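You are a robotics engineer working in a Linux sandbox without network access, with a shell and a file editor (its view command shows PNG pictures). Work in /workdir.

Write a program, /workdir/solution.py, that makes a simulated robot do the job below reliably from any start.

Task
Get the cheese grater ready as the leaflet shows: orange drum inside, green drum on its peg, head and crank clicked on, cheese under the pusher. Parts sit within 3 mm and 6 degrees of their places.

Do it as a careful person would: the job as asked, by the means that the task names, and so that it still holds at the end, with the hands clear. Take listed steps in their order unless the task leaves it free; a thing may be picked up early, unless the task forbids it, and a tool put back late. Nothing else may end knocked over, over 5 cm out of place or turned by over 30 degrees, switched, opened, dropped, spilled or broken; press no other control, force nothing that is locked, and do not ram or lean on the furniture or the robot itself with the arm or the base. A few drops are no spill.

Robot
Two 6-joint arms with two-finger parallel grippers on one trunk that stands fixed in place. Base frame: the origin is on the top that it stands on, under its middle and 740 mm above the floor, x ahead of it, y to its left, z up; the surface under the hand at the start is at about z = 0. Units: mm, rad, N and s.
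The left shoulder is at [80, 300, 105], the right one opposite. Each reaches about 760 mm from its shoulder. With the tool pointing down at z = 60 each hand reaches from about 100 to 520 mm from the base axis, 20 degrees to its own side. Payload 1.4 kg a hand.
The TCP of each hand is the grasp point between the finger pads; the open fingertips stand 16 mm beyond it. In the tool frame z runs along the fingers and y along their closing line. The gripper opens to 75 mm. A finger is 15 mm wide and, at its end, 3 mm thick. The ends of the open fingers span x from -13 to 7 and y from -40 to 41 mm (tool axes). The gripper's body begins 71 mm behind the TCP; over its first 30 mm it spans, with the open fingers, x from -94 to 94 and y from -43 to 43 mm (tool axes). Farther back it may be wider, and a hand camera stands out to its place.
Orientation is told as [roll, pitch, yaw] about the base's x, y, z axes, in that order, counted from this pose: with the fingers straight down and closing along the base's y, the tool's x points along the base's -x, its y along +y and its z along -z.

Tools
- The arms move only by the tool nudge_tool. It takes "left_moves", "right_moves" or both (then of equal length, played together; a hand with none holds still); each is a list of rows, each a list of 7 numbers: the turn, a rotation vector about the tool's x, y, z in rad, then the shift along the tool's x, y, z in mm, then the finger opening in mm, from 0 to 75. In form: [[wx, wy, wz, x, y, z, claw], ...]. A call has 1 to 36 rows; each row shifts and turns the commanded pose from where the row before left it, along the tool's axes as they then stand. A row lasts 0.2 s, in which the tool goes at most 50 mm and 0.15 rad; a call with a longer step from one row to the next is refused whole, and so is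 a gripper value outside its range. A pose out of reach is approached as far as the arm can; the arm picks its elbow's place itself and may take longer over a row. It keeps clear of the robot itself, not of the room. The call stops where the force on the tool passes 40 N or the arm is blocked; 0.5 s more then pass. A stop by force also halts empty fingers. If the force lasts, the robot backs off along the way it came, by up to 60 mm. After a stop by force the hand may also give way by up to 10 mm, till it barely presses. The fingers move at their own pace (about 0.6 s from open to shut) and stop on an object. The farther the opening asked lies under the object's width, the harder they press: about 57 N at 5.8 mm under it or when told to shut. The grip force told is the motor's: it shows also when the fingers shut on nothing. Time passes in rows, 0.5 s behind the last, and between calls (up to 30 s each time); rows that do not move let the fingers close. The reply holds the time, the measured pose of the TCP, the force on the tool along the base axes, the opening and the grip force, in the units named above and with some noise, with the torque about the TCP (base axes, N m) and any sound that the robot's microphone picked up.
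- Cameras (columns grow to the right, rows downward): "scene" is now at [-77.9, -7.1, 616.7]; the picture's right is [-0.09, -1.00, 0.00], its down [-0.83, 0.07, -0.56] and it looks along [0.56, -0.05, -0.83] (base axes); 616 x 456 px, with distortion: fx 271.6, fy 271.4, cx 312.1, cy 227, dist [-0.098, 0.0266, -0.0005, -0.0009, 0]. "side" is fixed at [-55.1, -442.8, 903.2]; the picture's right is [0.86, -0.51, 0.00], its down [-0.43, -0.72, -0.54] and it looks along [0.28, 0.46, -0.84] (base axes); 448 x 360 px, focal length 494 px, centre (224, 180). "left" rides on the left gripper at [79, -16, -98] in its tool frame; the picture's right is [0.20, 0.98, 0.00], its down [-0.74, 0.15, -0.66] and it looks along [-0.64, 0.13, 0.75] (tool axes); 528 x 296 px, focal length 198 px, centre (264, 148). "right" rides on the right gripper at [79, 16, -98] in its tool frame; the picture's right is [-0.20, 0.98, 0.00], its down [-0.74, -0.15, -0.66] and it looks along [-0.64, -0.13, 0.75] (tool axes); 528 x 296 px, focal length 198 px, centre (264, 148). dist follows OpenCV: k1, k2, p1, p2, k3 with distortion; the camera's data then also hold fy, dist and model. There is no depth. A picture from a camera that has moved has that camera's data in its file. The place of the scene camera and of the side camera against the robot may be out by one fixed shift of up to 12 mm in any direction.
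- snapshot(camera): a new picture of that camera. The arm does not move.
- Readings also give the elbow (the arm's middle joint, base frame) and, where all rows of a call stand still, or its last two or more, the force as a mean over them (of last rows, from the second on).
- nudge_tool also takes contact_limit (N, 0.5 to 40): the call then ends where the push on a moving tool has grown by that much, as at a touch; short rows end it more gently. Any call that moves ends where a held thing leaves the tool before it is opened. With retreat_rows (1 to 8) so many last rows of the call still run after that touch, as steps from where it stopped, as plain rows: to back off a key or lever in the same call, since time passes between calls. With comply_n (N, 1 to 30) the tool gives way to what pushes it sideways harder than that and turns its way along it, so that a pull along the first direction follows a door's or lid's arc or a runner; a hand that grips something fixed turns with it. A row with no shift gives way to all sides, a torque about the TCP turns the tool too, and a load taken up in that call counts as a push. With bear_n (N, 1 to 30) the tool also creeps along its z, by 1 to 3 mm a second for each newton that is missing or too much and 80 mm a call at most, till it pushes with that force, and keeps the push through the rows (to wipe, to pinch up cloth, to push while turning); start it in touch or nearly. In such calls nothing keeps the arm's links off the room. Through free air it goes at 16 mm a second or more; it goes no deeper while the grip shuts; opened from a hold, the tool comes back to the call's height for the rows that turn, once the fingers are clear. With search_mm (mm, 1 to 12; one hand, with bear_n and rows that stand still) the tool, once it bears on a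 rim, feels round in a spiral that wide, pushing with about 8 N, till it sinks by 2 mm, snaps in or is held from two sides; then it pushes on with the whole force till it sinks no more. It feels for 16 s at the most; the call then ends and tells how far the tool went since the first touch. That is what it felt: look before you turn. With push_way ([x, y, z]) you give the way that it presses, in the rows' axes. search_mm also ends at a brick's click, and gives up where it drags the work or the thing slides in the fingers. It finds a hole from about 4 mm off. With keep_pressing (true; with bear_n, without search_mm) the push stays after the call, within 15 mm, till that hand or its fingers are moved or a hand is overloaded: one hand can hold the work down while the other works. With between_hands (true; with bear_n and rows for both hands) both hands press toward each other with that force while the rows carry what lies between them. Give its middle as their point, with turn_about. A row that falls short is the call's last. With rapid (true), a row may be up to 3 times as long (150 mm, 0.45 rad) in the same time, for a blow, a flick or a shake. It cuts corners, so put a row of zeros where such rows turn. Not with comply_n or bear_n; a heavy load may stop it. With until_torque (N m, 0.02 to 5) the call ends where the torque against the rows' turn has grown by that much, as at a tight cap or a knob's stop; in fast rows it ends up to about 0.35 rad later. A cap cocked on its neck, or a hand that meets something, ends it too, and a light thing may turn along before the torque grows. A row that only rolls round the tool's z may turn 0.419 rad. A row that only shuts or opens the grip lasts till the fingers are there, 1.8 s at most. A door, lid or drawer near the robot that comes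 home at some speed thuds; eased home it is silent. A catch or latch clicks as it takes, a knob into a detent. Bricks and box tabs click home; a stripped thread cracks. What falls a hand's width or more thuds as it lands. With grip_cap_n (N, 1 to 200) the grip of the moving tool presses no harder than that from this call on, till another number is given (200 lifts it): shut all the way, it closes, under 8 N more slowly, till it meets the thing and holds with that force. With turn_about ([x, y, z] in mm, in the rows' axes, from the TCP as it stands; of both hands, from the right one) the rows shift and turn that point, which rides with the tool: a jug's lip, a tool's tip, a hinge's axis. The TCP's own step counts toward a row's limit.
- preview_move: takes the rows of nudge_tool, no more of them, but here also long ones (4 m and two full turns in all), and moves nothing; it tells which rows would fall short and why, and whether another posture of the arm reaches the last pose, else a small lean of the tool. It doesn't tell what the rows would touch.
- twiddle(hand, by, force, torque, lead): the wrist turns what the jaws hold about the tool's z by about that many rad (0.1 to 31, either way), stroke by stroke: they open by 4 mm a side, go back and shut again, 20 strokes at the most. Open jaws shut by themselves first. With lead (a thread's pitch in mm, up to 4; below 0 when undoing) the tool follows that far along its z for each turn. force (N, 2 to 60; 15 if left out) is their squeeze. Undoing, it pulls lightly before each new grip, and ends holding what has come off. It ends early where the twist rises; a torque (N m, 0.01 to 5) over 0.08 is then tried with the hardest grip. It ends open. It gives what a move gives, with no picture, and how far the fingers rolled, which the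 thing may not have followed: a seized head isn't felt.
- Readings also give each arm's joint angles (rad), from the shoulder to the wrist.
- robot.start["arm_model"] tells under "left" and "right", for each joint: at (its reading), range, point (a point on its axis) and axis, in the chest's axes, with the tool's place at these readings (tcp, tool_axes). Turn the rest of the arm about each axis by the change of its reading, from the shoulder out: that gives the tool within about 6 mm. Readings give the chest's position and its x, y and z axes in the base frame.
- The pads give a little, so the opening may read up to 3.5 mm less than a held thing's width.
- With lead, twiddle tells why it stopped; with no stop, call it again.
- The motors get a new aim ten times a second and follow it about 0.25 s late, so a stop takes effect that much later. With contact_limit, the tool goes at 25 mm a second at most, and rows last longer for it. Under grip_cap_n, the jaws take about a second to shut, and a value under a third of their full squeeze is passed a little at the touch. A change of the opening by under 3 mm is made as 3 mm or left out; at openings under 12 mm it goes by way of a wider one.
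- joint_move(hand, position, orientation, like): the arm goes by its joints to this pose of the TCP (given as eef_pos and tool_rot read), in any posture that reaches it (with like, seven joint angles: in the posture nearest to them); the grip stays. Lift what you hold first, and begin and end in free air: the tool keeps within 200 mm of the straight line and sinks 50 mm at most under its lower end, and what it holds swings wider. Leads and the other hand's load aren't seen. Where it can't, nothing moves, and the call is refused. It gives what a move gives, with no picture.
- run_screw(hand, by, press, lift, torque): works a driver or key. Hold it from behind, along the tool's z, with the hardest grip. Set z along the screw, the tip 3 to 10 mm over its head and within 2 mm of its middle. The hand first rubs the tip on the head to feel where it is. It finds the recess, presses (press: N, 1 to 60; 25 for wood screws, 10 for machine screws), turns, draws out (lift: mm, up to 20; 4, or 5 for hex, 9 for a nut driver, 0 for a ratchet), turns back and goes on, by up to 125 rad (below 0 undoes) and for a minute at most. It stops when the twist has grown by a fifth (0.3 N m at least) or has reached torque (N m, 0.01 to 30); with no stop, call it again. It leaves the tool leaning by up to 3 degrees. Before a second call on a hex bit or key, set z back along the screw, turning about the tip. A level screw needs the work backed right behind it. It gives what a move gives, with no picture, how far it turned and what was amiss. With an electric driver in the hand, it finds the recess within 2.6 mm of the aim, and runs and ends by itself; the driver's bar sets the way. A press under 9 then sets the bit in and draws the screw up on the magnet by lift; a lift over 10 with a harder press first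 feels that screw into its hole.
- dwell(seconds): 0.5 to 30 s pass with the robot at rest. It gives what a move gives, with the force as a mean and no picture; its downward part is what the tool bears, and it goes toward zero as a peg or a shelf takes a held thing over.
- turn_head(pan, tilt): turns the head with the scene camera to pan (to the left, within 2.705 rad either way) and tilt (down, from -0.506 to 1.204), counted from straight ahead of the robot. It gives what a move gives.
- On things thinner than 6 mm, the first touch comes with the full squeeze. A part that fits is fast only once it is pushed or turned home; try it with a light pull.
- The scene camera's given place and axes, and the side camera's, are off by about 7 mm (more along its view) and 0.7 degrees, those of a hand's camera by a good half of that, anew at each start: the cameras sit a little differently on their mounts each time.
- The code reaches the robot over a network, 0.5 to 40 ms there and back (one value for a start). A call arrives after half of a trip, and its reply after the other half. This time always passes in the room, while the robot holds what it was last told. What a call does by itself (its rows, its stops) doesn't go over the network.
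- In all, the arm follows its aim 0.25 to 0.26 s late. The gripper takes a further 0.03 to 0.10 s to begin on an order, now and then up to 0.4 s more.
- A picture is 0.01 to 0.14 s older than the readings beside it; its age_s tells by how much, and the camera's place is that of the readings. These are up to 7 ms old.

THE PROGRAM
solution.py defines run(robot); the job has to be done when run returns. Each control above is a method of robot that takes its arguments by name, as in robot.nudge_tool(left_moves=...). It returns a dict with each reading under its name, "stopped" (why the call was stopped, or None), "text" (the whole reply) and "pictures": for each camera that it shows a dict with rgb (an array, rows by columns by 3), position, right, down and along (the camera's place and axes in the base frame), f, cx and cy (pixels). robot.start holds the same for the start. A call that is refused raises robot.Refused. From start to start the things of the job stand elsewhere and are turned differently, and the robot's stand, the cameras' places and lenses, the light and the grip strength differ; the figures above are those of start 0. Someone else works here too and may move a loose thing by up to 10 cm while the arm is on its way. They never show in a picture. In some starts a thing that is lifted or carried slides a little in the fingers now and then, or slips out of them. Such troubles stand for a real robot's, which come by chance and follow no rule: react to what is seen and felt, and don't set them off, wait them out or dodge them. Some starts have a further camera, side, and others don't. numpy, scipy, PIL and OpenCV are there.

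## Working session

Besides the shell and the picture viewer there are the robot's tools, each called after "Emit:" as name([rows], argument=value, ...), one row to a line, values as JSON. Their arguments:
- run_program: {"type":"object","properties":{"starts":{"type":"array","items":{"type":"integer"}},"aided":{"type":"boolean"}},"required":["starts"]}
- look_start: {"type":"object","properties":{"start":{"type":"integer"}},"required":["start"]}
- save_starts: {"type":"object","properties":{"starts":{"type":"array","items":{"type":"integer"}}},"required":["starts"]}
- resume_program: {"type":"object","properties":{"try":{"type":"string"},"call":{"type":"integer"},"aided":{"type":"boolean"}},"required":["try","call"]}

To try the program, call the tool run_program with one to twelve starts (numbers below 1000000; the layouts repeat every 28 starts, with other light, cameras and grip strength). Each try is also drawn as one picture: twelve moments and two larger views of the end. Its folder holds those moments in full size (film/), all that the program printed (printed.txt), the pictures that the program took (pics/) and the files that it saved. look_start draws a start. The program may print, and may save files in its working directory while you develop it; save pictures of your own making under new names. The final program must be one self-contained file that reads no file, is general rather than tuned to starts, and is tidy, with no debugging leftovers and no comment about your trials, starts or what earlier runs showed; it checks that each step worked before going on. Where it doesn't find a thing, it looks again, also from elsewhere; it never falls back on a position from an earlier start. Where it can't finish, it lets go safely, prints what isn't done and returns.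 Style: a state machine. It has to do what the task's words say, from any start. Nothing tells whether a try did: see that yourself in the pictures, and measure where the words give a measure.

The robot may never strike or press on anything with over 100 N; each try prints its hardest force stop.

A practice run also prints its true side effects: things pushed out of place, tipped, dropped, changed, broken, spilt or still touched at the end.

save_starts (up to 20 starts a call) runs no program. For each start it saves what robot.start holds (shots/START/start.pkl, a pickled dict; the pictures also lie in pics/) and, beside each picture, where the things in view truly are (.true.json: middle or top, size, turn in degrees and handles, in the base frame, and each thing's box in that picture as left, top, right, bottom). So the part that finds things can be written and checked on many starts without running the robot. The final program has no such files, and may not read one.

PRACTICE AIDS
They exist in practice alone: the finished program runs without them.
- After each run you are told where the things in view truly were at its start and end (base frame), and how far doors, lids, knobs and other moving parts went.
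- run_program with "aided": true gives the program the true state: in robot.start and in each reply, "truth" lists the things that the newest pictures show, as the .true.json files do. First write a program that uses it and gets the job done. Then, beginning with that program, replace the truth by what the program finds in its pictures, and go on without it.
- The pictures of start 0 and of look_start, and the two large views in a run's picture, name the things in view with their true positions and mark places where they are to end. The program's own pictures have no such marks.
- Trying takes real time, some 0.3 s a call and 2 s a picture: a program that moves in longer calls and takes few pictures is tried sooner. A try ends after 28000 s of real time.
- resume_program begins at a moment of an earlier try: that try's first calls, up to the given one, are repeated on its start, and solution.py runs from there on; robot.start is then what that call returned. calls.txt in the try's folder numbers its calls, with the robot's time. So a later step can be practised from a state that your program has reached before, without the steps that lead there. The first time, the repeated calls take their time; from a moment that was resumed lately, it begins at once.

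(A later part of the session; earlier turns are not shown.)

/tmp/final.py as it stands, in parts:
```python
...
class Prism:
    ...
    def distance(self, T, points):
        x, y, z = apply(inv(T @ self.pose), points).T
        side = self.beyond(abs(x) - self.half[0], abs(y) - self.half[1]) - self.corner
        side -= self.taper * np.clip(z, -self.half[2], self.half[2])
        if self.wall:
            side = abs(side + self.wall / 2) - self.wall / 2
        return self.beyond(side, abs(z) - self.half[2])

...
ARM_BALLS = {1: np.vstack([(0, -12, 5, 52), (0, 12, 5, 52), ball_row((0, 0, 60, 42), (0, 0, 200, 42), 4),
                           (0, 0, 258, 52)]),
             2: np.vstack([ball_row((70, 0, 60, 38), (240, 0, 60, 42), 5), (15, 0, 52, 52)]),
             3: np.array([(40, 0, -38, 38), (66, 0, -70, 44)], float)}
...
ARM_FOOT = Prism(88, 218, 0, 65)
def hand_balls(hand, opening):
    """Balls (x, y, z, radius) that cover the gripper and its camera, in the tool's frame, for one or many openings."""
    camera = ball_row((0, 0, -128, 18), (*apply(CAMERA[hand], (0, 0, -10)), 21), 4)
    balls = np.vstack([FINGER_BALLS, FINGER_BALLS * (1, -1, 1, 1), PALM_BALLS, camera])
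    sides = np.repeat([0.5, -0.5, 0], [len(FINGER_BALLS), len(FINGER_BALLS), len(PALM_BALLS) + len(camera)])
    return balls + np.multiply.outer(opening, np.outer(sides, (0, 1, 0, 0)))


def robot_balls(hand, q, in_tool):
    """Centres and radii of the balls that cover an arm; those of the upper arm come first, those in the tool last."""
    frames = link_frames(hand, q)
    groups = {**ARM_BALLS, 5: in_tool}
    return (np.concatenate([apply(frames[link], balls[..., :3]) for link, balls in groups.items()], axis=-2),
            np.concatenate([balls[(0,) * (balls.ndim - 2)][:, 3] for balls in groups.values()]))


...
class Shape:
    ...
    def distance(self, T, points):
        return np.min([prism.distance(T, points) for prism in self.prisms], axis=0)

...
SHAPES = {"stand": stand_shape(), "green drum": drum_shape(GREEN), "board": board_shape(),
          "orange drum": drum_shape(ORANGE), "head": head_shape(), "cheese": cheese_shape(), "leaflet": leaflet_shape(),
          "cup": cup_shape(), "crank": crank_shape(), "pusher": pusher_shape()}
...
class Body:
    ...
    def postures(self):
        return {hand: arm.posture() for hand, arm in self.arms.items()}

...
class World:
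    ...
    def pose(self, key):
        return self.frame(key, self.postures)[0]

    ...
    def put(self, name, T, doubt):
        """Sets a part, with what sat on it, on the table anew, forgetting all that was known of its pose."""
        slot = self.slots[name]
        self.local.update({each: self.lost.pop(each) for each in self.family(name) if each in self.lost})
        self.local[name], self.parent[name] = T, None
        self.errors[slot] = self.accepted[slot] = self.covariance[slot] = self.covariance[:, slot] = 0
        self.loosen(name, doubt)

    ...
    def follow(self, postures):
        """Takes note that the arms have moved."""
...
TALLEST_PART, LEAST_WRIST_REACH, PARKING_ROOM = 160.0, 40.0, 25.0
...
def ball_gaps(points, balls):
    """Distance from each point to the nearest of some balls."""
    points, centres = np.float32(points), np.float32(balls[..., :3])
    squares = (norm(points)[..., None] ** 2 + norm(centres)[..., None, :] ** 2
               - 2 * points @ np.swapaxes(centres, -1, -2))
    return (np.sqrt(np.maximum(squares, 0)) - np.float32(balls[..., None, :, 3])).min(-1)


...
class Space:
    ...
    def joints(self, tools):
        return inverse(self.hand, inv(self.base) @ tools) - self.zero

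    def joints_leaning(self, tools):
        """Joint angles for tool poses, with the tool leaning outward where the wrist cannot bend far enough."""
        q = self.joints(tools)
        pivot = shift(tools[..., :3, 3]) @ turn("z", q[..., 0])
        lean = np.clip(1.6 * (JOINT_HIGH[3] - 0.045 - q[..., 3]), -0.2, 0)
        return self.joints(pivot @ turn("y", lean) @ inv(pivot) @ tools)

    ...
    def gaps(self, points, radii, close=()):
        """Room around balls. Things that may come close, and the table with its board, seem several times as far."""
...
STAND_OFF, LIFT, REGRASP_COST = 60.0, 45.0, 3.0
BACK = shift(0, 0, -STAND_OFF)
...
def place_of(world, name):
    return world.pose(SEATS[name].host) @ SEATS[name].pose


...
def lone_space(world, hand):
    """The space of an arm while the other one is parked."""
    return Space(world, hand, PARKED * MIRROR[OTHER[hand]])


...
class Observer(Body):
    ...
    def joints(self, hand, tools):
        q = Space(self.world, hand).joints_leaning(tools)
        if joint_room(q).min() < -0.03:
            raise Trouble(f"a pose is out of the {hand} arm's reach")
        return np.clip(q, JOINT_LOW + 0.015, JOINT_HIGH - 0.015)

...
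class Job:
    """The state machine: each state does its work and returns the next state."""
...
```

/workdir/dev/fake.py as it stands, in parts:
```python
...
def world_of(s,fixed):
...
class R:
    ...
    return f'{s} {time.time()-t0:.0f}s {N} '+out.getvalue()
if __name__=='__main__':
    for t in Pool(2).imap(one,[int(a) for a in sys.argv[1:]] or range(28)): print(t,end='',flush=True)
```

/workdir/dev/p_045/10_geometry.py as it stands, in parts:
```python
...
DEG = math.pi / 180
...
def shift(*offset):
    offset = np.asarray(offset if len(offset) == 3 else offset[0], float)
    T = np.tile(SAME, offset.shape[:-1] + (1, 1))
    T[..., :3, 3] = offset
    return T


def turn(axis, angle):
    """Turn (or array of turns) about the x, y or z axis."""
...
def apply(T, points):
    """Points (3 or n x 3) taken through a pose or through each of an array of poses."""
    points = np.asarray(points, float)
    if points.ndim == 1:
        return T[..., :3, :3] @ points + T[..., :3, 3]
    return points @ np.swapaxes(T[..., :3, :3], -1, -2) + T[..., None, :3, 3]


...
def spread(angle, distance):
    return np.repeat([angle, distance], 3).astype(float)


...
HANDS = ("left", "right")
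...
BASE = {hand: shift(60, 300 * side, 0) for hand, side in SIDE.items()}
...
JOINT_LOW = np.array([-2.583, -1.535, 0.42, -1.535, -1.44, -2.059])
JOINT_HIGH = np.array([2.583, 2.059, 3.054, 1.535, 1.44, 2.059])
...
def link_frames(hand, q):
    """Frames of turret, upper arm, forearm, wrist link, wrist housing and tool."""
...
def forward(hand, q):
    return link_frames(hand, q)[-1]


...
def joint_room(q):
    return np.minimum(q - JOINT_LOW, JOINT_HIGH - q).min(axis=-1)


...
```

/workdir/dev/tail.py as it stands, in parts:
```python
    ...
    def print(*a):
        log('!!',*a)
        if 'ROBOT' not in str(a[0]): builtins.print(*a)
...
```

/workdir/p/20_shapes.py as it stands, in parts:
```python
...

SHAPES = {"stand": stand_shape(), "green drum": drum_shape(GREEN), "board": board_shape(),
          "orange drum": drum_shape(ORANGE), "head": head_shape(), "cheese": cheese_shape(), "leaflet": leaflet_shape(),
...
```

Emit:
run_program(starts=[195,196,197,198,199,200,201,202,203,204,215,222])

```text
start 195: the program ran to its end; ended at 823 s after 475 calls; force stops 0; side effects: none; picture: runs/045_start195/film.png
truly, at the start (base frame, mm): grater stand middle [333.0, -180.0, 66.0], turned 20.0 degrees; catch cup middle [422.0, 31.0, 41.0], turned 82.0 degrees; coarse drum middle [314.0, 43.0, 73.0], turned 73.0 degrees; fine drum middle [421.0, -387.0, 73.0], turned 25.0 degrees; cheddar cube middle [234.0, -404.0, 30.0], turned 88.0 degrees; food pusher middle [304.0, 223.0, 21.0], turned 24.0 degrees; grater head middle [206.0, 34.0, 83.0], turned -165.0 degrees; grater crank middle [222.0, -326.0, 35.0], turned 0.0 degrees; short beech board middle [335.0, -176.0, 6.0], turned -91.0 degrees; cheese grater leaflet middle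 [607.0, -60.0, 133.0], turned -93.0 degrees
truly, at the end (base frame, mm): grater stand middle [329.0, 3.0, 66.0], turned -103.0 degrees; catch cup middle [306.0, 57.0, 59.0], turned 99.0 degrees; coarse drum middle [288.0, -23.0, 155.0], turned -14.0 degrees; fine drum middle [373.0, -44.0, 91.0], turned 101.0 degrees; food pusher middle [285.0, -29.0, 250.0], turned -103.0 degrees; grater head middle [288.0, -22.0, 168.0], turned -103.0 degrees; grater crank middle [271.0, -90.0, 124.0], turned 150.0 degrees; short beech board middle [335.0, -176.0, 6.0], turned -91.0 degrees
The grater is ready.

start 196: the program ran to its end; ended at 694 s after 424 calls; force stops 0; side effects: none; picture: runs/045_start196/film.png
truly, at the start (base frame, mm): grater stand middle [312.0, -101.0, 66.0], turned -89.0 degrees; catch cup middle [372.0, 94.0, 41.0], turned -171.0 degrees; coarse drum middle [111.0, 163.0, 28.0], turned -92.0 degrees; fine drum middle [411.0, -242.0, 73.0], turned -91.0 degrees; cheddar cube middle [153.0, -139.0, 18.0], turned -12.0 degrees; food pusher middle [365.0, 246.0, 44.0], turned 110.0 degrees; grater head middle [270.0, 95.0, 83.0], turned -89.0 degrees; grater crank middle [204.0, -303.0, 35.0], turned -27.0 degrees; short beech board middle [332.0, -101.0, 6.0], turned -89.0 degrees; cheese grater leaflet middle [613.0, -153.0, 133.0], turned -88.0 degrees
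truly, at the end (base frame, mm): grater stand middle [309.0, -78.0, 66.0], turned -95.0 degrees; catch cup middle [278.0, -27.0, 59.0], turned 174.0 degrees; coarse drum middle [271.0, -110.0, 155.0], turned 174.0 degrees; fine drum middle [360.0, -118.0, 91.0], turned -61.0 degrees; cheddar cube middle [272.0, -115.0, 200.0], turned 178.0 degrees; food pusher middle [269.0, -115.0, 250.0], turned 84.0 degrees; grater head middle [272.0, -108.0, 168.0], turned -96.0 degrees; grater crank middle [264.0, -178.0, 123.0], turned 165.0 degrees; short beech board middle [332.0, -101.0, 6.0], turned -89.0 degrees
The grater is ready.

start 197: the program ran to its end; ended at 755 s after 456 calls; force stops 0; side effects: none; picture: runs/045_start197/film.png
truly, at the start (base frame, mm): grater stand middle [220.0, 24.0, 64.0], turned 105.0 degrees; catch cup middle [401.0, 155.0, 41.0], turned 55.0 degrees; coarse drum middle [196.0, 387.0, 73.0], turned -73.0 degrees; fine drum middle [417.0, 39.0, 73.0], turned 0.0 degrees; cheddar cube middle [175.0, -226.0, 24.0], turned -67.0 degrees; food pusher middle [390.0, 395.0, 44.0], turned -21.0 degrees; grater head middle [224.0, 229.0, 83.0], turned -47.0 degrees; grater crank middle [453.0, -266.0, 35.0], turned 79.0 degrees; short beech board middle [326.0, 48.0, 6.0], turned -88.0 degrees; cheese grater leaflet middle [615.0, 40.0, 133.0], turned -89.0 degrees; green napkin middle [423.0, -660.0, 17.0], its own corners [[508.0, -719.0, 3.0], [439.0, -671.0, 1.0], [324.0, -587.0, 1.0], [425.0, -709.0, 40.0]], 19% lying open; red napkin middle [179.0, -669.0, 19.0], its own corners [[229.0, -734.0, 1.0], [243.0, -616.0, 2.0], [156.0, -545.0, 1.0], [120.0, -793.0, 1.0]], 32% lying open
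truly, at the end (base frame, mm): grater stand middle [316.0, -26.0, 66.0], turned -103.0 degrees; catch cup middle [292.0, 28.0, 59.0], turned 20.0 degrees; coarse drum middle [274.0, -52.0, 155.0], turned 166.0 degrees; fine drum middle [360.0, -71.0, 91.0], turned -21.0 degrees; cheddar cube middle [274.0, -56.0, 200.0], turned -23.0 degrees; food pusher middle [274.0, -58.0, 250.0], turned -104.0 degrees; grater head middle [274.0, -51.0, 168.0], turned -104.0 degrees; grater crank middle [258.0, -119.0, 123.0], turned 23.0 degrees; short beech board middle [326.0, 48.0, 6.0], turned -88.0 degrees; red napkin middle [179.0, -669.0, 19.0], its own corners [[229.0, -734.0, 1.0], [243.0, -616.0, 2.0], [156.0, -545.0, 1.0], [120.0, -793.0, 1.0]], 32% lying open
The grater is ready.

start 198: the program ran to its end; ended at 872 s after 533 calls; force stops 0; side effects: none; picture: runs/045_start198/film.png
truly, at the start (base frame, mm): grater stand middle [264.0, -143.0, 66.0], turned 115.0 degrees; catch cup middle [398.0, 42.0, 41.0], turned -93.0 degrees; coarse drum middle [209.0, 187.0, 73.0], turned 77.0 degrees; fine drum middle [404.0, -335.0, 73.0], turned 35.0 degrees; cheddar cube middle [335.0, -485.0, 30.0], turned 85.0 degrees; food pusher middle [135.0, 46.0, 21.0], turned -83.0 degrees; grater head middle [294.0, 78.0, 83.0], turned -58.0 degrees; grater crank middle [239.0, -331.0, 35.0], turned 90.0 degrees; short beech board middle [319.0, -145.0, 6.0], turned -93.0 degrees; cheese grater leaflet middle [596.0, -154.0, 133.0], turned -90.0 degrees
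truly, at the end (base frame, mm): grater stand middle [307.0, 2.0, 66.0], turned -103.0 degrees; catch cup middle [283.0, 57.0, 59.0], turned -121.0 degrees; coarse drum middle [265.0, -23.0, 155.0], turned -13.0 degrees; fine drum middle [351.0, -44.0, 91.0], turned 81.0 degrees; cheddar cube middle [264.0, -27.0, 200.0], turned 166.0 degrees; food pusher middle [263.0, -30.0, 250.0], turned -103.0 degrees; grater head middle [266.0, -22.0, 168.0], turned -103.0 degrees; grater crank middle [249.0, -91.0, 124.0], turned -3.0 degrees; short beech board middle [319.0, -145.0, 6.0], turned -93.0 degrees
The grater is ready.

start 199: the program ran to its end; ended at 801 s after 475 calls; force stops 0; side effects: none; picture: runs/045_start199/film.png
truly, at the start (base frame, mm): grater stand middle [213.0, -110.0, 64.0], turned 13.0 degrees; catch cup middle [390.0, 63.0, 41.0], turned -91.0 degrees; coarse drum middle [221.0, 231.0, 73.0], turned 161.0 degrees; fine drum middle [353.0, -297.0, 73.0], turned 94.0 degrees; cheddar cube middle [217.0, -353.0, 30.0], turned -90.0 degrees; food pusher middle [428.0, 158.0, 44.0], turned 177.0 degrees; grater head middle [234.0, 84.0, 83.0], turned -14.0 degrees; grater crank middle [239.0, -458.0, 35.0], turned 0.0 degrees; short beech board middle [316.0, -125.0, 6.0], turned -91.0 degrees; cheese grater leaflet middle [593.0, -135.0, 133.0], turned -93.0 degrees
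truly, at the end (base frame, mm): grater stand middle [322.0, -4.0, 66.0], turned -103.0 degrees; catch cup middle [298.0, 50.0, 59.0], turned -122.0 degrees; coarse drum middle [280.0, -30.0, 155.0], turned -13.0 degrees; fine drum middle [366.0, -51.0, 91.0], turned 124.0 degrees; cheddar cube middle [278.0, -35.0, 200.0], turned -15.0 degrees; food pusher middle [280.0, -36.0, 250.0], turned 77.0 degrees; grater head middle [280.0, -29.0, 168.0], turned -103.0 degrees; grater crank middle [264.0, -97.0, 124.0], turned 162.0 degrees; short beech board middle [316.0, -125.0, 6.0], turned -91.0 degrees
The grater is ready.

start 200: the program ran to its end; ended at 755 s after 452 calls; force stops 0; side effects: none; picture: runs/045_start200/film.png
truly, at the start (base frame, mm): grater stand middle [181.0, -105.0, 63.0], turned 106.0 degrees; catch cup middle [399.0, 62.0, 41.0], turned 98.0 degrees; coarse drum middle [256.0, 217.0, 73.0], turned -72.0 degrees; fine drum middle [352.0, -311.0, 73.0], turned 144.0 degrees; cheddar cube middle [354.0, -470.0, 30.0], turned 16.0 degrees; food pusher middle [435.0, 225.0, 44.0], turned 169.0 degrees; grater head middle [218.0, 73.0, 83.0], turned -90.0 degrees; grater crank middle [272.0, -464.0, 35.0], turned -81.0 degrees; short beech board middle [329.0, -123.0, 6.0], turned -88.0 degrees; cheese grater leaflet middle [604.0, -139.0, 133.0], turned -92.0 degrees
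truly, at the end (base frame, mm): grater stand middle [311.0, 28.0, 66.0], turned -103.0 degrees; catch cup middle [288.0, 81.0, 59.0], turned 101.0 degrees; coarse drum middle [270.0, 2.0, 155.0], turned 168.0 degrees; fine drum middle [355.0, -19.0, 91.0], turned -171.0 degrees; cheddar cube middle [267.0, -5.0, 200.0], turned 77.0 degrees; food pusher middle [268.0, -4.0, 250.0], turned 79.0 degrees; grater head middle [270.0, 3.0, 168.0], turned -102.0 degrees; grater crank middle [256.0, -66.0, 124.0], turned -5.0 degrees; short beech board middle [329.0, -123.0, 6.0], turned -88.0 degrees
The grater is ready.

start 201: the program ran to its end; ended at 758 s after 460 calls; force stops 0; side effects: none; picture: runs/045_start201/film.png
truly, at the start (base frame, mm): grater stand middle [206.0, -83.0, 64.0], turned 0.0 degrees; catch cup middle [383.0, 127.0, 41.0], turned -89.0 degrees; coarse drum middle [199.0, 221.0, 73.0], turned -74.0 degrees; fine drum middle [351.0, -219.0, 73.0], turned 89.0 degrees; cheddar cube middle [254.0, -398.0, 30.0], turned 25.0 degrees; food pusher middle [343.0, 272.0, 44.0], turned 32.0 degrees; grater head middle [277.0, 80.0, 83.0], turned -86.0 degrees; grater crank middle [192.0, -257.0, 35.0], turned -9.0 degrees; short beech board middle [317.0, -64.0, 6.0], turned -89.0 degrees; cheese grater leaflet middle [602.0, -88.0, 133.0], turned -87.0 degrees
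truly, at the end (base frame, mm): grater stand middle [298.0, -28.0, 66.0], turned -103.0 degrees; catch cup middle [276.0, 27.0, 59.0], turned -100.0 degrees; coarse drum middle [256.0, -53.0, 155.0], turned 167.0 degrees; fine drum middle [342.0, -74.0, 91.0], turned 119.0 degrees; cheddar cube middle [253.0, -58.0, 200.0], turned 167.0 degrees; food pusher middle [254.0, -59.0, 250.0], turned -103.0 degrees; grater head middle [256.0, -52.0, 168.0], turned -103.0 degrees; grater crank middle [240.0, -120.0, 124.0], turned 174.0 degrees; short beech board middle [317.0, -64.0, 6.0], turned -89.0 degrees
The grater is ready.

start 202: the program ran to its end; ended at 882 s after 524 calls; force stops 0; side effects: none; picture: runs/045_start202/film.png
truly, at the start (base frame, mm): grater stand middle [206.0, -90.0, 64.0], turned 96.0 degrees; catch cup middle [410.0, -7.0, 41.0], turned -157.0 degrees; coarse drum middle [107.0, 161.0, 27.0], turned -104.0 degrees; fine drum middle [360.0, -187.0, 73.0], turned -90.0 degrees; cheddar cube middle [340.0, -359.0, 30.0], turned -12.0 degrees; food pusher middle [438.0, 323.0, 44.0], turned 123.0 degrees; grater head middle [288.0, 119.0, 83.0], turned 150.0 degrees; grater crank middle [269.0, -330.0, 35.0], turned -61.0 degrees; cheese grater leaflet middle [606.0, -120.0, 133.0], turned -88.0 degrees; short beech board middle [335.0, -25.0, 6.0], turned -90.0 degrees
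truly, at the end (base frame, mm): grater stand middle [318.0, 6.0, 66.0], turned -103.0 degrees; catch cup middle [294.0, 61.0, 59.0], turned -139.0 degrees; coarse drum middle [276.0, -20.0, 155.0], turned 167.0 degrees; fine drum middle [362.0, -40.0, 91.0], turned -76.0 degrees; cheddar cube middle [275.0, -26.0, 200.0], turned -13.0 degrees; food pusher middle [277.0, -25.0, 250.0], turned 76.0 degrees; grater head middle [277.0, -18.0, 168.0], turned -104.0 degrees; grater crank middle [261.0, -87.0, 124.0], turned -1.0 degrees; short beech board middle [335.0, -25.0, 6.0], turned -90.0 degrees
The grater is ready.

start 203: the program ran to its end; ended at 1491 s after 686 calls; force stops 0; side effects: none; picture: runs/045_start203/film.png
truly, at the start (base frame, mm): grater stand middle [152.0, -135.0, 63.0], turned 3.0 degrees; catch cup middle [372.0, -53.0, 41.0], turned -13.0 degrees; coarse drum middle [158.0, 209.0, 73.0], turned 91.0 degrees; fine drum middle [355.0, -192.0, 73.0], turned 54.0 degrees; cheddar cube middle [250.0, -264.0, 30.0], turned 33.0 degrees; food pusher middle [246.0, 46.0, 44.0], turned 3.0 degrees; grater head middle [152.0, 113.0, 83.0], turned 73.0 degrees; grater crank middle [160.0, -384.0, 35.0], turned 19.0 degrees; short beech board middle [279.0, -89.0, 6.0], turned -88.0 degrees; cheese grater leaflet middle [567.0, -84.0, 133.0], turned -89.0 degrees
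truly, at the end (base frame, mm): grater stand middle [281.0, -30.0, 66.0], turned -103.0 degrees; catch cup middle [258.0, 25.0, 59.0], turned -13.0 degrees; coarse drum middle [139.0, 330.0, 28.0], turned -11.0 degrees; fine drum middle [324.0, -76.0, 91.0], turned 85.0 degrees; cheddar cube middle [250.0, -264.0, 30.0], turned 33.0 degrees; food pusher middle [428.0, 342.0, 32.0], turned 0.0 degrees; grater head middle [240.0, -54.0, 168.0], turned -103.0 degrees; grater crank middle [160.0, -384.0, 35.0], turned 19.0 degrees; short beech board middle [279.0, -89.0, 6.0], turned -88.0 degrees
set_aside: a pose is out of the right arm's reach
set_aside: stopped in row 23 (right hand): the held thing left the tool; the commanded pose is now the measured one
choose: no way to grip and place the orange drum
choose: no way to grip and place the orange drum
choose: no way to grip and place the orange drum
choose: no way to grip and place the orange drum
choose: no way to grip and place the orange drum
choose: no way to grip and place the orange drum
choose: no way to grip and place the orange drum
choose: no way to grip and place the orange drum
choose: no way to grip and place the orange drum
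choose: no way to grip and place the orange drum
choose: no way to grip and place the orange drum
choose: no way to grip and place the orange drum
Not done: orange drum, crank, cheese, pusher

start 204: the program ran to its end; ended at 905 s after 520 calls; force stops 0; side effects: none; picture: runs/045_start204/film.png
truly, at the start (base frame, mm): grater stand middle [223.0, -158.0, 66.0], turned 91.0 degrees; catch cup middle [353.0, 28.0, 41.0], turned -92.0 degrees; coarse drum middle [270.0, 176.0, 73.0], turned 160.0 degrees; fine drum middle [334.0, -338.0, 73.0], turned -102.0 degrees; cheddar cube middle [289.0, -538.0, 25.0], turned -140.0 degrees; food pusher middle [244.0, 67.0, 44.0], turned -79.0 degrees; grater head middle [537.0, 148.0, 43.0], turned 116.0 degrees; grater crank middle [228.0, -343.0, 35.0], turned -65.0 degrees; short beech board middle [277.0, -159.0, 6.0], turned -92.0 degrees; cheese grater leaflet middle [547.0, -178.0, 133.0], turned -91.0 degrees
truly, at the end (base frame, mm): grater stand middle [285.0, -25.0, 66.0], turned -104.0 degrees; catch cup middle [262.0, 30.0, 59.0], turned -90.0 degrees; coarse drum middle [243.0, -50.0, 155.0], turned -14.0 degrees; fine drum middle [328.0, -73.0, 91.0], turned -58.0 degrees; cheddar cube middle [241.0, -55.0, 200.0], turned -15.0 degrees; food pusher middle [242.0, -57.0, 250.0], turned -105.0 degrees; grater head middle [243.0, -49.0, 168.0], turned -105.0 degrees; grater crank middle [226.0, -118.0, 124.0], turned -16.0 degrees; short beech board middle [277.0, -159.0, 6.0], turned -92.0 degrees; cheese grater leaflet middle [547.0, -178.0, 133.0], turned -91.0 degrees
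The grater is ready.

start 215: the program ran to its end; ended at 766 s after 468 calls; force stops 0; side effects: none; picture: runs/045_start215/film.png
truly, at the start (base frame, mm): grater stand middle [310.0, -205.0, 66.0], turned -104.0 degrees; catch cup middle [405.0, 15.0, 41.0], turned -90.0 degrees; coarse drum middle [299.0, 164.0, 73.0], turned 100.0 degrees; fine drum middle [369.0, -395.0, 73.0], turned -62.0 degrees; cheddar cube middle [214.0, -421.0, 30.0], turned 42.0 degrees; food pusher middle [396.0, 141.0, 44.0], turned -130.0 degrees; grater head middle [211.0, 302.0, 43.0], turned -7.0 degrees; grater crank middle [469.0, -443.0, 35.0], turned 118.0 degrees; short beech board middle [335.0, -175.0, 6.0], turned -90.0 degrees; red napkin middle [179.0, -919.0, 19.0], its own corners [[229.0, -984.0, 1.0], [243.0, -866.0, 2.0], [156.0, -795.0, 1.0], [120.0, -1043.0, 1.0]], 32% lying open
truly, at the end (base frame, mm): grater stand middle [319.0, -29.0, 66.0], turned -103.0 degrees; catch cup middle [296.0, 26.0, 59.0], turned -127.0 degrees; coarse drum middle [277.0, -54.0, 155.0], turned -12.0 degrees; fine drum middle [362.0, -73.0, 91.0], turned -17.0 degrees; cheddar cube middle [276.0, -59.0, 200.0], turned 170.0 degrees; food pusher middle [277.0, -59.0, 250.0], turned -103.0 degrees; grater head middle [277.0, -53.0, 168.0], turned -103.0 degrees; grater crank middle [262.0, -121.0, 124.0], turned -22.0 degrees; short beech board middle [335.0, -175.0, 6.0], turned -90.0 degrees
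The grater is ready.

start 222: the program ran to its end; ended at 798 s after 492 calls; force stops 0; side effects: none; picture: runs/045_start222/film.png
truly, at the start (base frame, mm): grater stand middle [283.0, -119.0, 66.0], turned -8.0 degrees; catch cup middle [404.0, 67.0, 41.0], turned -92.0 degrees; coarse drum middle [206.0, 212.0, 73.0], turned 86.0 degrees; fine drum middle [366.0, -279.0, 73.0], turned -8.0 degrees; cheddar cube middle [250.0, -417.0, 30.0], turned 134.0 degrees; food pusher middle [535.0, 232.0, 21.0], turned -56.0 degrees; grater head middle [352.0, 384.0, 43.0], turned 37.0 degrees; grater crank middle [198.0, -256.0, 35.0], turned -173.0 degrees; short beech board middle [326.0, -120.0, 6.0], turned -92.0 degrees; cheese grater leaflet middle [615.0, -120.0, 133.0], turned -91.0 degrees
truly, at the end (base frame, mm): grater stand middle [320.0, 6.0, 66.0], turned -103.0 degrees; catch cup middle [296.0, 60.0, 59.0], turned -122.0 degrees; coarse drum middle [278.0, -20.0, 155.0], turned -15.0 degrees; fine drum middle [364.0, -41.0, 91.0], turned 37.0 degrees; cheddar cube middle [278.0, -26.0, 200.0], turned -15.0 degrees; food pusher middle [278.0, -26.0, 250.0], turned -104.0 degrees; grater head middle [278.0, -19.0, 168.0], turned -104.0 degrees; grater crank middle [262.0, -87.0, 124.0], turned -12.0 degrees; short beech board middle [326.0, -120.0, 6.0], turned -92.0 degrees
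The grater is ready.
```

View /workdir/runs/045_start203/film.png

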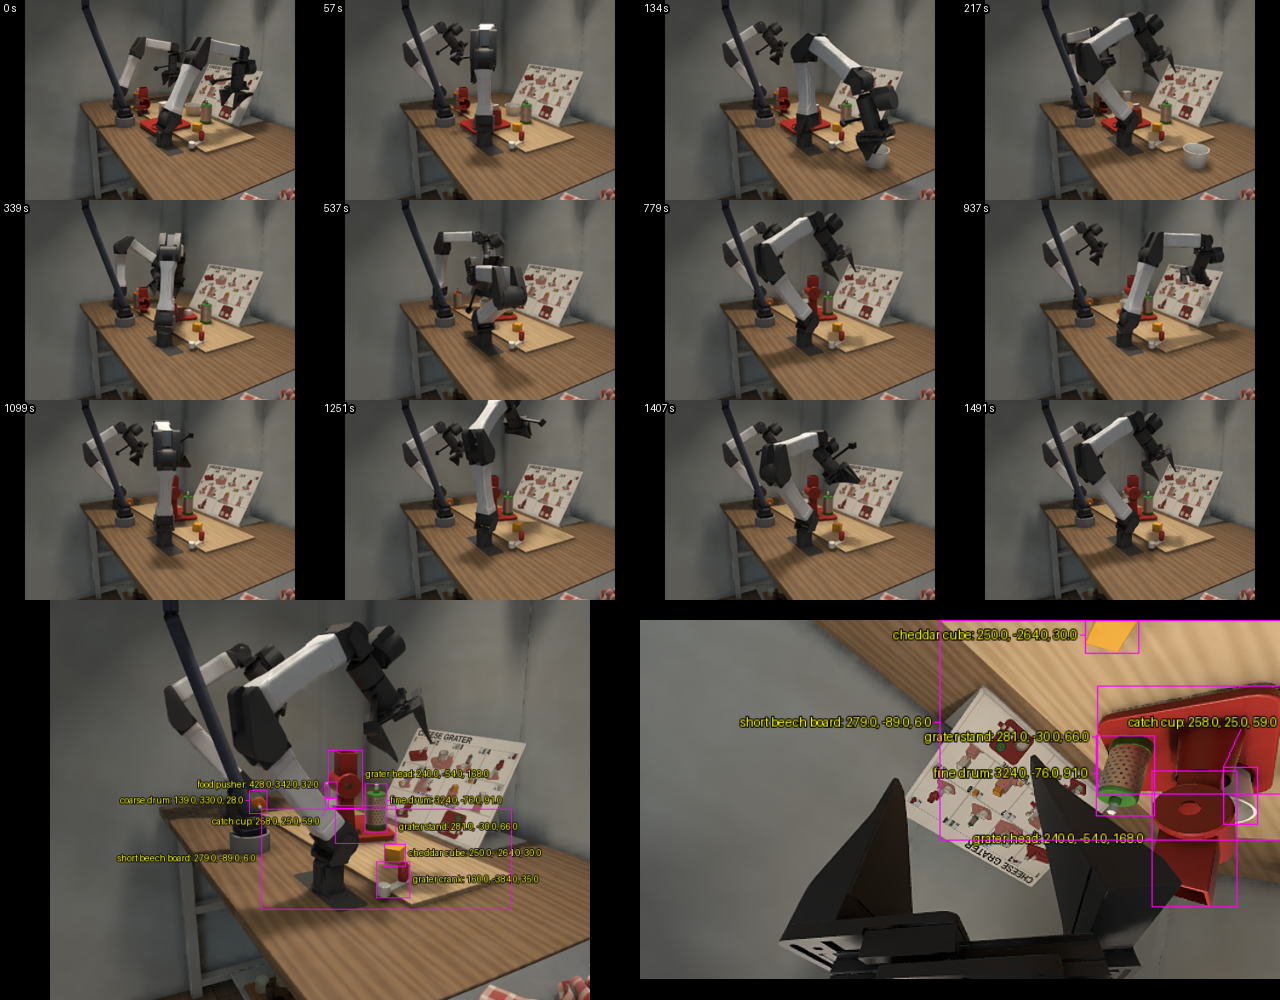

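```bash
cd /workdir; ls runs/045_start203/film; awk '{printf "%s:%s%s ", $1,$2,substr($4,1,1)}' runs/045_start203/calls.txt | fold -w 200 | sed -n 12,22p
```

```text
00_0s.png
01_57s.png
02_134s.png
03_217s.png
04_339s.png
05_537s.png
06_779s.png
07_937s.png
08_1099s.png
09_1251s.png
10_1407s.png
11_1491s.png
214:413.9n 215:413.9s 216:415.5n 217:417.6n 218:417.6s 219:423.7n 220:423.7s 221:425.6n 222:425.6s 223:427.6n 224:428.5n 225:429.6n 226:431.0n 227:433.1n 228:433.1s 229:433.2s 230:440.2n 231:443.7n 23
2:443.7s 233:446.0n 234:446.0s 235:447.1n 236:447.1s 237:448.2n 238:448.2s 239:449.7n 240:451.8n 241:451.9s 242:458.8n 243:466.1n 244:466.1s 245:466.2s 246:468.5n 247:468.5s 248:468.6s 249:470.5n 250:
470.5s 251:470.5s 252:472.0n 253:472.1s 254:472.1s 255:473.6n 256:473.6s 257:473.7s 258:475.2n 259:475.2s 260:475.3s 261:477.7n 262:477.8s 263:477.8s 264:480.0n 265:480.1s 266:480.1s 267:482.1n 268:48
9.6n 269:489.7s 270:489.7s 271:491.5n 272:499.1n 273:499.1s 274:499.1s 275:501.0n 276:508.6n 277:508.6s 278:508.6s 279:510.7n 280:518.2n 281:518.3s 282:518.3s 283:520.2n 284:527.8n 285:527.8s 286:527.
8s 287:529.9n 288:537.5n 289:537.5s 290:537.5s 291:540.6n 292:541.6n 293:542.7n 294:544.0n 295:546.0n 296:546.0s 297:546.0s 298:556.5n 299:564.5n 300:564.6s 301:566.9n 302:566.9s 303:568.0n 304:568.0s
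 305:569.9n 306:572.0n 307:572.1s 308:577.8n 309:578.7n 310:579.6n 311:581.2n 312:582.5n 313:584.4n 314:591.0n 315:597.8n 316:597.8s 317:604.2n 318:604.2s 319:610.6n 320:610.6s 321:613.9n 322:613.9s 3
23:616.3n 324:616.3s 325:622.0n 326:622.1s 327:625.7n 328:625.7s 329:633.5n 330:633.5s 331:640.0n 332:640.1s 333:646.5n 334:646.5s 335:649.8n 336:649.9s 337:652.2n 338:652.2s 339:657.2n 340:657.2s 341
:660.9n 342:660.9s 343:660.9s 344:661.0s 345:670.0n 346:676.8n 347:676.8s 348:683.2n 349:683.2s 350:689.6n 351:689.6s 352:692.9n 353:692.9s 354:695.2n 355:695.3s 356:701.0n 357:701.0s 358:704.6n 359:7
04.6s 360:712.4n 361:712.4s 362:718.9n 363:718.9s 364:725.3n 365:725.3s 366:728.6n 367:728.6s 368:731.0n 369:731.0s 370:735.9n 371:735.9s 372:739.6n 373:739.6s 374:739.6s 375:739.7s 376:744.4n 377:751
.1n 378:751.1s 379:757.4n 380:757.4s 381:763.8n 382:763.9s 383:767.1n 384:767.1s 385:769.5n 386:769.5s 387:775.2n 388:775.2s 389:778.8n 390:778.9s 391:786.6n 392:786.6s 393:793.2n 394:793.2s 395:799.6
n 396:799.6s 397:802.9n 398:802.9s 399:805.3n 400:805.3s 401:810.2n 402:810.2s 403:813.9n 404:813.9s 405:813.9s 406:814.0s 407:819.2n 408:825.9n 409:825.9s 410:832.2n 411:832.3s 412:838.6n 413:838.7s 
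```

```bash
cd /workdir/dev && ls ../runs/045_start203/pics | grep png | tail -17 | paste -s; python3 - <<'E'
import glob,cv2,numpy as np
fs=sorted(glob.glob('/workdir/runs/045_start203/pics/*.png'))[-16:]
ims=[cv2.resize(cv2.imread(f),(528,296)) for f in fs]; ims+= [ims[0]*0]*2
cv2.imwrite('v.png',np.vstack([np.hstack(ims[k:k+3]) for k in range(0,18,3)]))
E
```

```text
706_side.png	709_left.png	711_left.png	713_left.png	715_left.png	717_left.png	719_left.png	721_left.png	723_right.png	725_right.png	727_right.png	729_right.png	731_right.png	733_right.png	736_right.png	737_scene.png	738_side.png
```

View /workdir/dev/v.png

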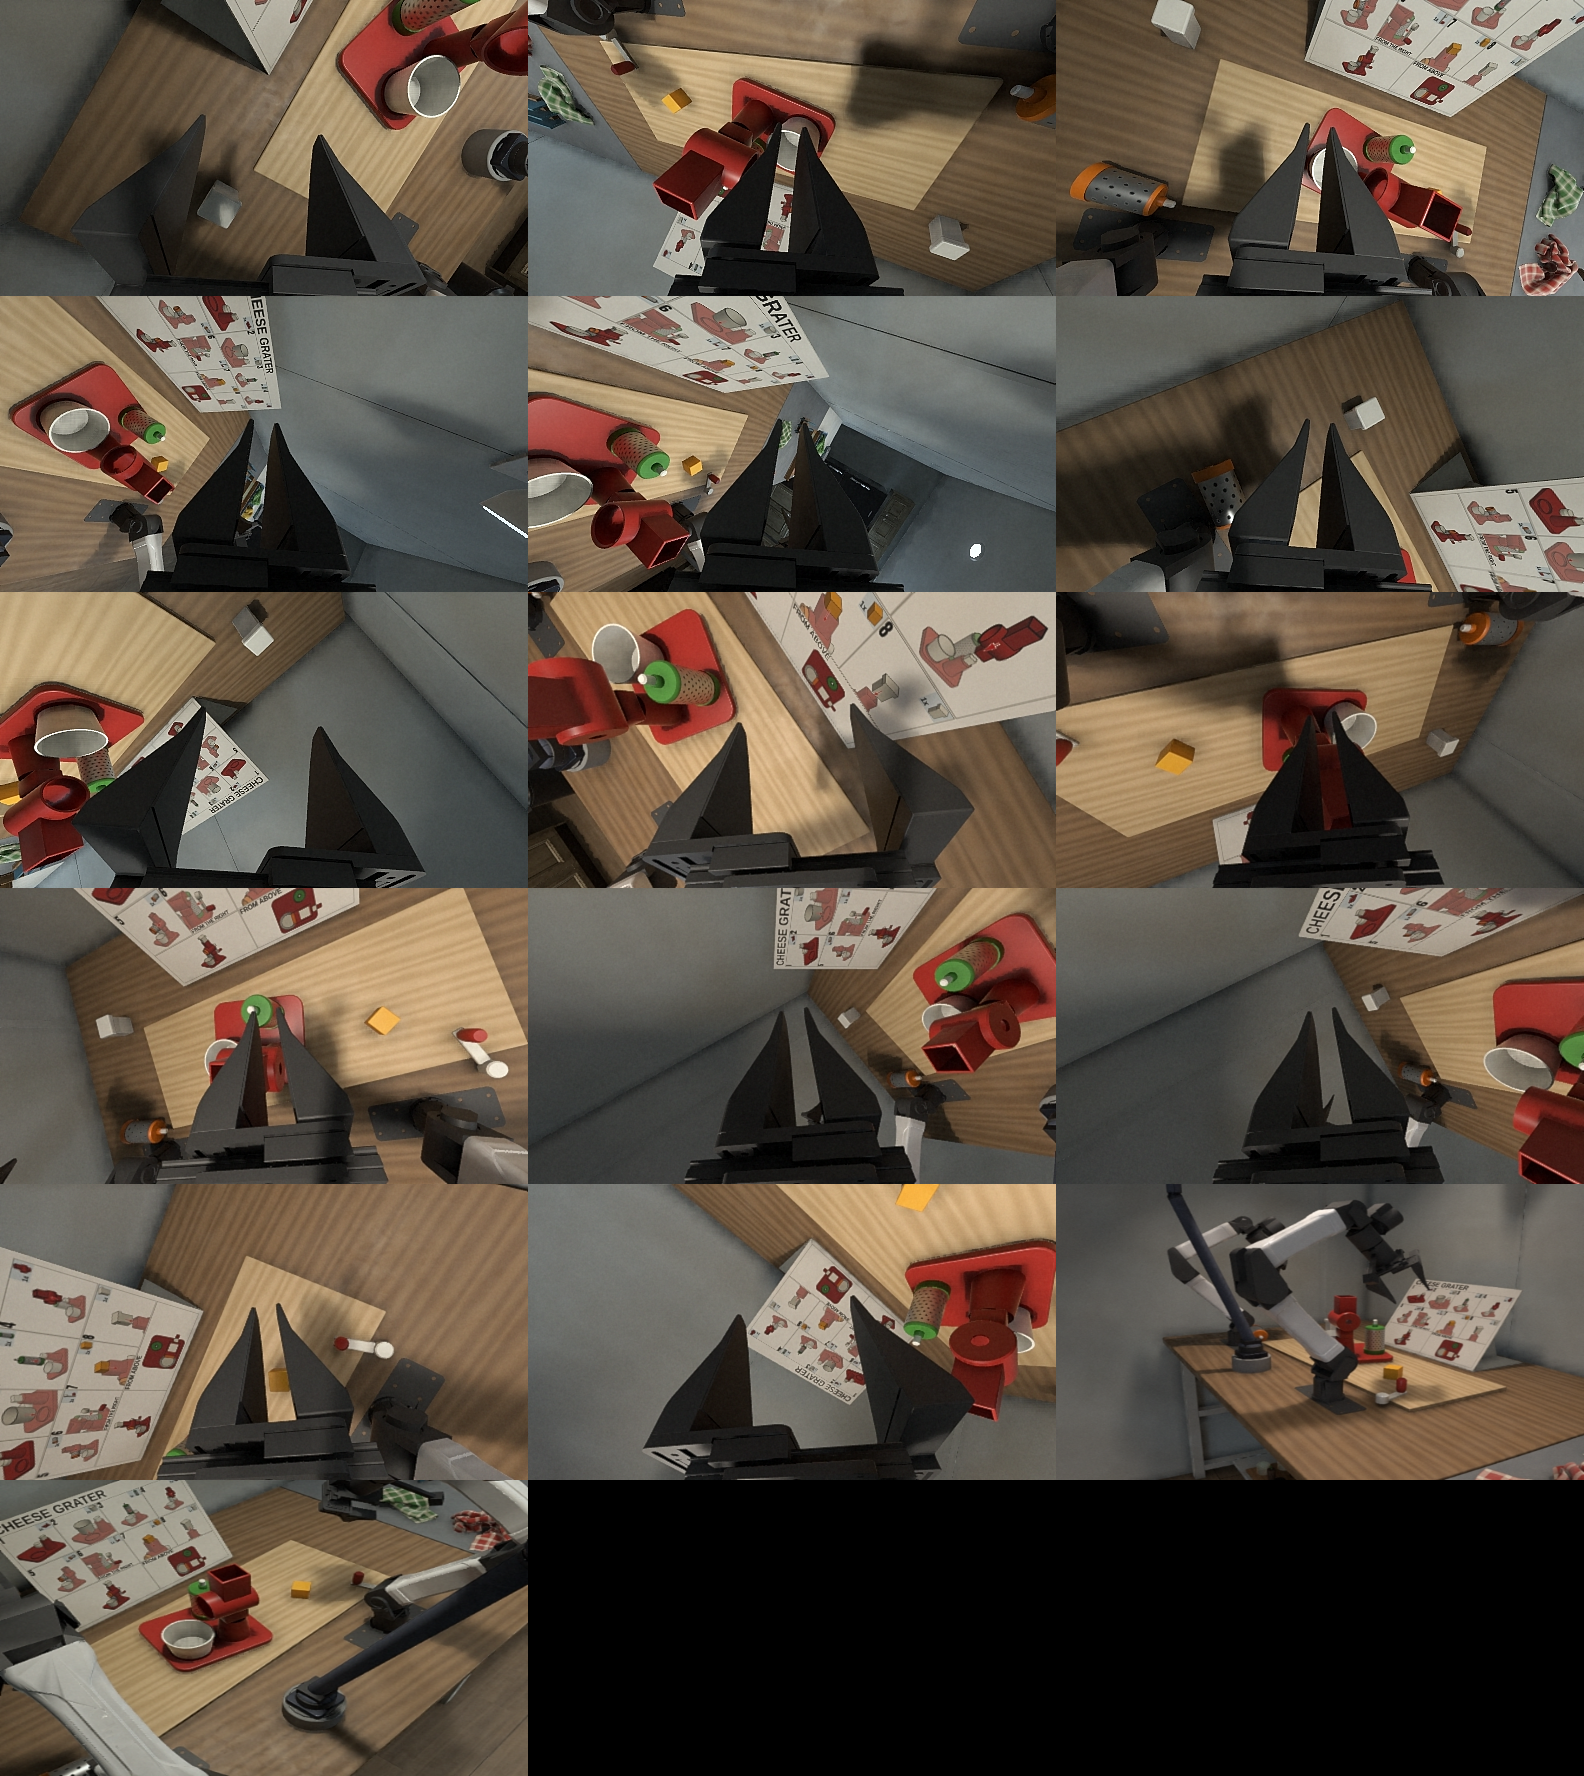

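```bash
cd /workdir/dev && cat > d203.py <<'E'
from fake import *
def w203():
    j=Job(R(7)); w=world_of(7,j.worker.fixed_cameras); w.follow(j.worker.postures())
    P=lambda n,c,y: shift(c)@turn('z',y*DEG)@shift(-SHAPES[n].mesh.centre)
    w.put('stand',P('stand',(281,-30,66),-103),spread(0,0)); w.put('pusher',P('pusher',(428,342,32),0),spread(0,0))
    for n in ('cup','green drum','head'): w.put(n,place_of(w,n),spread(0,0))
    w.put('orange drum',shift(139,330,0)@turn('z',5*DEG)@SHAPES['orange drum'].rests[1],spread(0,0))
    return j,w
def parts(self,q,opening,close):
    in_tool = hand_balls(self.hand, opening)
    centres, radii = robot_balls(self.hand, q + self.zero, in_tool); centres = apply(self.base, centres)
    upper, tool = len(ARM_BALLS[1]), sum(map(len, ARM_BALLS.values()))
    own = np.dstack([centres[:, :upper + 3], np.broadcast_to(radii[:upper + 3], (len(q), upper + 3))])
    wrist = link_frames(self.hand, q * (0, 1, 1, 1, 1, 1))[4][:, 0, 3] - BASE[self.hand][0, 3]
    as_read = apply(forward(self.hand, q), in_tool[..., :3]); as_read[..., 1] = abs(as_read[..., 1])
    return np.array([wrist - LEAST_WRIST_REACH, self.gaps(centres[:, upper - 2:], radii[upper - 2:], close).min(1),
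                   (ball_gaps(centres[:, upper - 1:], self.balls) - radii[upper - 1:]).min(1),
                   (ball_gaps(centres[:, tool:], own) - radii[tool:]).min(1),
                   (ARM_FOOT.distance(BASE["left"], as_read).T - in_tool[..., 3]).min(1)]).min(1)
def why(w,name,n=6,holds=None):
    sh=SHAPES[name]; T=w.pose(name)
    for h in HANDS:
        sp=lone_space(w,h); rows=[]
        for k,g in enumerate(holds or sh.grips):
            ts=T@sh.twins@g.pose
            for t in ts[(ts[:,2,2]<.2)&(joint_room(sp.joints(ts))>0)]:
                q=np.vstack([sp.joints(t[None]),sp.joints_leaning(np.array([t@BACK,shift(0,0,LIFT)@t]))]); jr=joint_room(q)
                cl=parts(sp,q,g.opening,('board',name))
                rows.append((round(min(jr.min()*100,cl.min()),1),h,g.width,g.pose[:3,3],t[:3,2],t[:3,1],jr,'wrist/things/robot/own/foot',cl.round(0)))
        for r in sorted(rows,key=lambda r:-r[0])[:n]: print(*r)
if __name__=='__main__':
    j,w=w203(); print(w.pose('orange drum')[:3,2]); why(w,'orange drum'); print(JOINT_LOW,JOINT_HIGH)
E
OMP_NUM_THREADS=1 python3 d203.py; sed -n 95,187p ../p/10_geometry.py
```

```text
[ 0.09 -1.   -0.02]
1.5 left 13 [ -6.   0. 109.] [-0.5  -0.03 -0.87] [ 0.86  0.08 -0.5 ] [0.2  0.02 0.02] wrist/things/robot/own/foot [130.  29.  18.   3.  10.]
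1.2 left 13 [ -5.44   0.   111.54] [-0.49  0.4  -0.78] [ 0.86  0.08 -0.5 ] [0.19 0.02 0.01] wrist/things/robot/own/foot [154.  19.  19.   2.  13.]
-1.3 left 13 [ -5.44   0.   111.54] [-0.27  0.42 -0.87] [ 0.96  0.09 -0.26] [0.27 0.04 0.06] wrist/things/robot/own/foot [142.  27.  17.  -1.  12.]
-3.7 left 13 [ -6.   0. 109.] [-0.71 -0.05 -0.71] [ 0.7   0.07 -0.71] [ 0.1  -0.03 -0.04] wrist/things/robot/own/foot [150.  23.  20.   7.  13.]
-3.8 left 13 [ -5.44   0.   111.54] [-0.68  0.38 -0.63] [ 0.7   0.07 -0.71] [ 0.09 -0.03 -0.04] wrist/things/robot/own/foot [166.   5.  21.   4.  15.]
-4.1 left 13 [ -6.   0. 109.] [-0.26 -0.01 -0.97] [ 0.96  0.09 -0.26] [0.28 0.04 0.07] wrist/things/robot/own/foot [105.  29.  17.  -4.   9.]
-18.0 right 13 [  3.86   0.   113.6 ] [-0.39  0.74 -0.54] [-0.86 -0.08  0.5 ] [0.78 0.73 0.78] wrist/things/robot/own/foot [435.  25. -18.  73.  18.]
-19.1 right 13 [  3.86   0.   113.6 ] [-0.62  0.72 -0.31] [-0.5  -0.06  0.87] [0.4  0.32 0.4 ] wrist/things/robot/own/foot [472.  -9. -19.  79.  22.]
-19.1 right 13 [  3.86   0.   113.6 ] [-0.52  0.73 -0.44] [-0.7  -0.07  0.71] [0.58 0.51 0.58] wrist/things/robot/own/foot [455.  13. -19.  76.  20.]
-23.6 right 13 [  3.86   0.   113.6 ] [-0.23  0.76 -0.61] [-0.96 -0.09  0.26] [0.95 0.95 0.85] wrist/things/robot/own/foot [415.  10. -24.  72.  15.]
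-40.8 right 54.4 [ 3.86  0.   59.6 ] [-0.52  0.73 -0.44] [-0.7  -0.07  0.71] [0.32 0.55 0.16] wrist/things/robot/own/foot [501. -25. -41.  72.   0.]
-41.6 right 13 [  3.86   0.   113.6 ] [-0.07  0.77 -0.63] [-1.   -0.09  0.  ] [1.04 1.19 0.94] wrist/things/robot/own/foot [398.  -7. -42.  72.   4.]
[-2.58 -1.53  0.42 -1.53 -1.44 -2.06] [2.58 2.06 3.05 1.53 1.44 2.06]

def wrap(angle):
    return (angle + math.pi) % (2 * math.pi) - math.pi


def pick_evenly(weights, n):
    """n indices, each as often as its weight asks."""
    return np.searchsorted(np.cumsum(weights), (np.arange(n) + 0.5) / n * weights.sum())


def grid(*axes):
    return np.stack(np.meshgrid(*axes, indexing="ij"), axis=-1).reshape(-1, len(axes)).astype(float)


# ---------------------------------------------------------------- arm kinematics

HANDS = ("left", "right")
OTHER = {"left": "right", "right": "left"}
SIDE = {"left": 1.0, "right": -1.0}
BASE = {hand: shift(60, 300 * side, 0) for hand, side in SIDE.items()}
TOOL_DOWN = turn("y", math.pi)
SHOULDER, UPPER_ARM, FOREARM, WRIST_LINK, WRIST_TO_TCP = (20, 0, 105), 264, (245, 0, 60), 74, (44, 0, 166.3)
JOINT_AXES = (2, 1, 1, 1, 0, 2)
JOINT_LOW = np.array([-2.583, -1.535, 0.42, -1.535, -1.44, -2.059])
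JOINT_HIGH = np.array([2.583, 2.059, 3.054, 1.535, 1.44, 2.059])
JOINT_LEVERS = np.array([400, 450, 400, 220, 170, 90])


def joints_from_reading(hand, angles):
    s = SIDE[hand]
    return np.array([-s * angles[0], angles[1], angles[3], angles[4], s * (angles[5] - math.pi / 2), s * angles[6]])


def link_frames(hand, q):
    """Frames of turret, upper arm, forearm, wrist link, wrist housing and tool."""
    turret = BASE[hand] @ turn("z", q[..., 0])
    upper = turret @ shift(SHOULDER) @ turn("y", q[..., 1])
    fore = upper @ shift(0, 0, UPPER_ARM) @ turn("y", q[..., 2] - math.pi / 2)
    link = fore @ shift(FOREARM) @ turn("y", q[..., 3] - math.pi / 2)
    housing = link @ shift(0, 0, -WRIST_LINK) @ turn("x", q[..., 4])
    tool = housing @ turn("z", q[..., 5]) @ (TOOL_DOWN @ shift(WRIST_TO_TCP))
    return turret, upper, fore, link, housing, tool


def forward(hand, q):
    return link_frames(hand, q)[-1]


def joint_twists(hand, q):
    frames = link_frames(hand, q)
    return np.array([twists(frames[min(j, 4)])[axis] for j, axis in enumerate(JOINT_AXES)])


def joint_torques(hand, q, force, point):
    """What a force at a point does at each joint, in N m."""
    return joint_twists(hand, q) @ np.r_[cross(point, force), force] / 1000


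def joint_room(q):
    return np.minimum(q - JOINT_LOW, JOINT_HIGH - q).min(axis=-1)


def joint_distance(a, b):
    """About how far the arm's parts travel between two postures."""
    return norm((a - b) * JOINT_LEVERS)


def inverse(hand, T):
    """Joint angles for tool poses; joint_room of them is negative where a pose is out of reach."""
    wrist = apply(T, -np.array(WRIST_TO_TCP)) - BASE[hand][:3, 3]
    yaw = np.arctan2(wrist[..., 1], wrist[..., 0])
    M = turn("z", -yaw) @ T @ TOOL_DOWN
    pitch, roll = np.arctan2(M[..., 0, 2], M[..., 2, 2]), np.arctan2(M[..., 1, 0], M[..., 1, 1])
    lean = np.arcsin(np.clip(-M[..., 1, 2], -1, 1))
    out = np.hypot(wrist[..., 0], wrist[..., 1]) - SHOULDER[0] + WRIST_LINK * np.sin(pitch)
    up = wrist[..., 2] - SHOULDER[2] + WRIST_LINK * np.cos(pitch)
    fore = norm(FOREARM)
    bend = np.arccos(np.clip((out ** 2 + up ** 2 - UPPER_ARM ** 2 - fore ** 2) / (2 * UPPER_ARM * fore), -1, 1))
    shoulder = np.arctan2(out, up) - np.arctan2(fore * np.sin(bend), UPPER_ARM + fore * np.cos(bend))
    elbow = bend + math.atan2(FOREARM[2], FOREARM[0])
    return np.stack([yaw, shoulder, elbow, wrap(pitch + math.pi - shoulder - elbow), lean, roll], axis=-1)


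def own_weight_torques(hand, q):
    masses = ((1, 1.2, (0, 0, 130)), (2, 1.0, (120, 0, 50)), (3, 0.45, (0, 0, -50)), (4, 0.4, (0, 0, 0)),
              (5, 0.7, (-35, 0, -95)))
    frames, axes, total = link_frames(hand, q), joint_twists(hand, q), np.zeros(6)
    for link, kg, centre in masses:
        weight = -9.81 * kg * Z
        total[:link + 1] += axes[:link + 1] @ np.r_[cross(apply(frames[link], centre), weight), weight] / 1000
    return total
```

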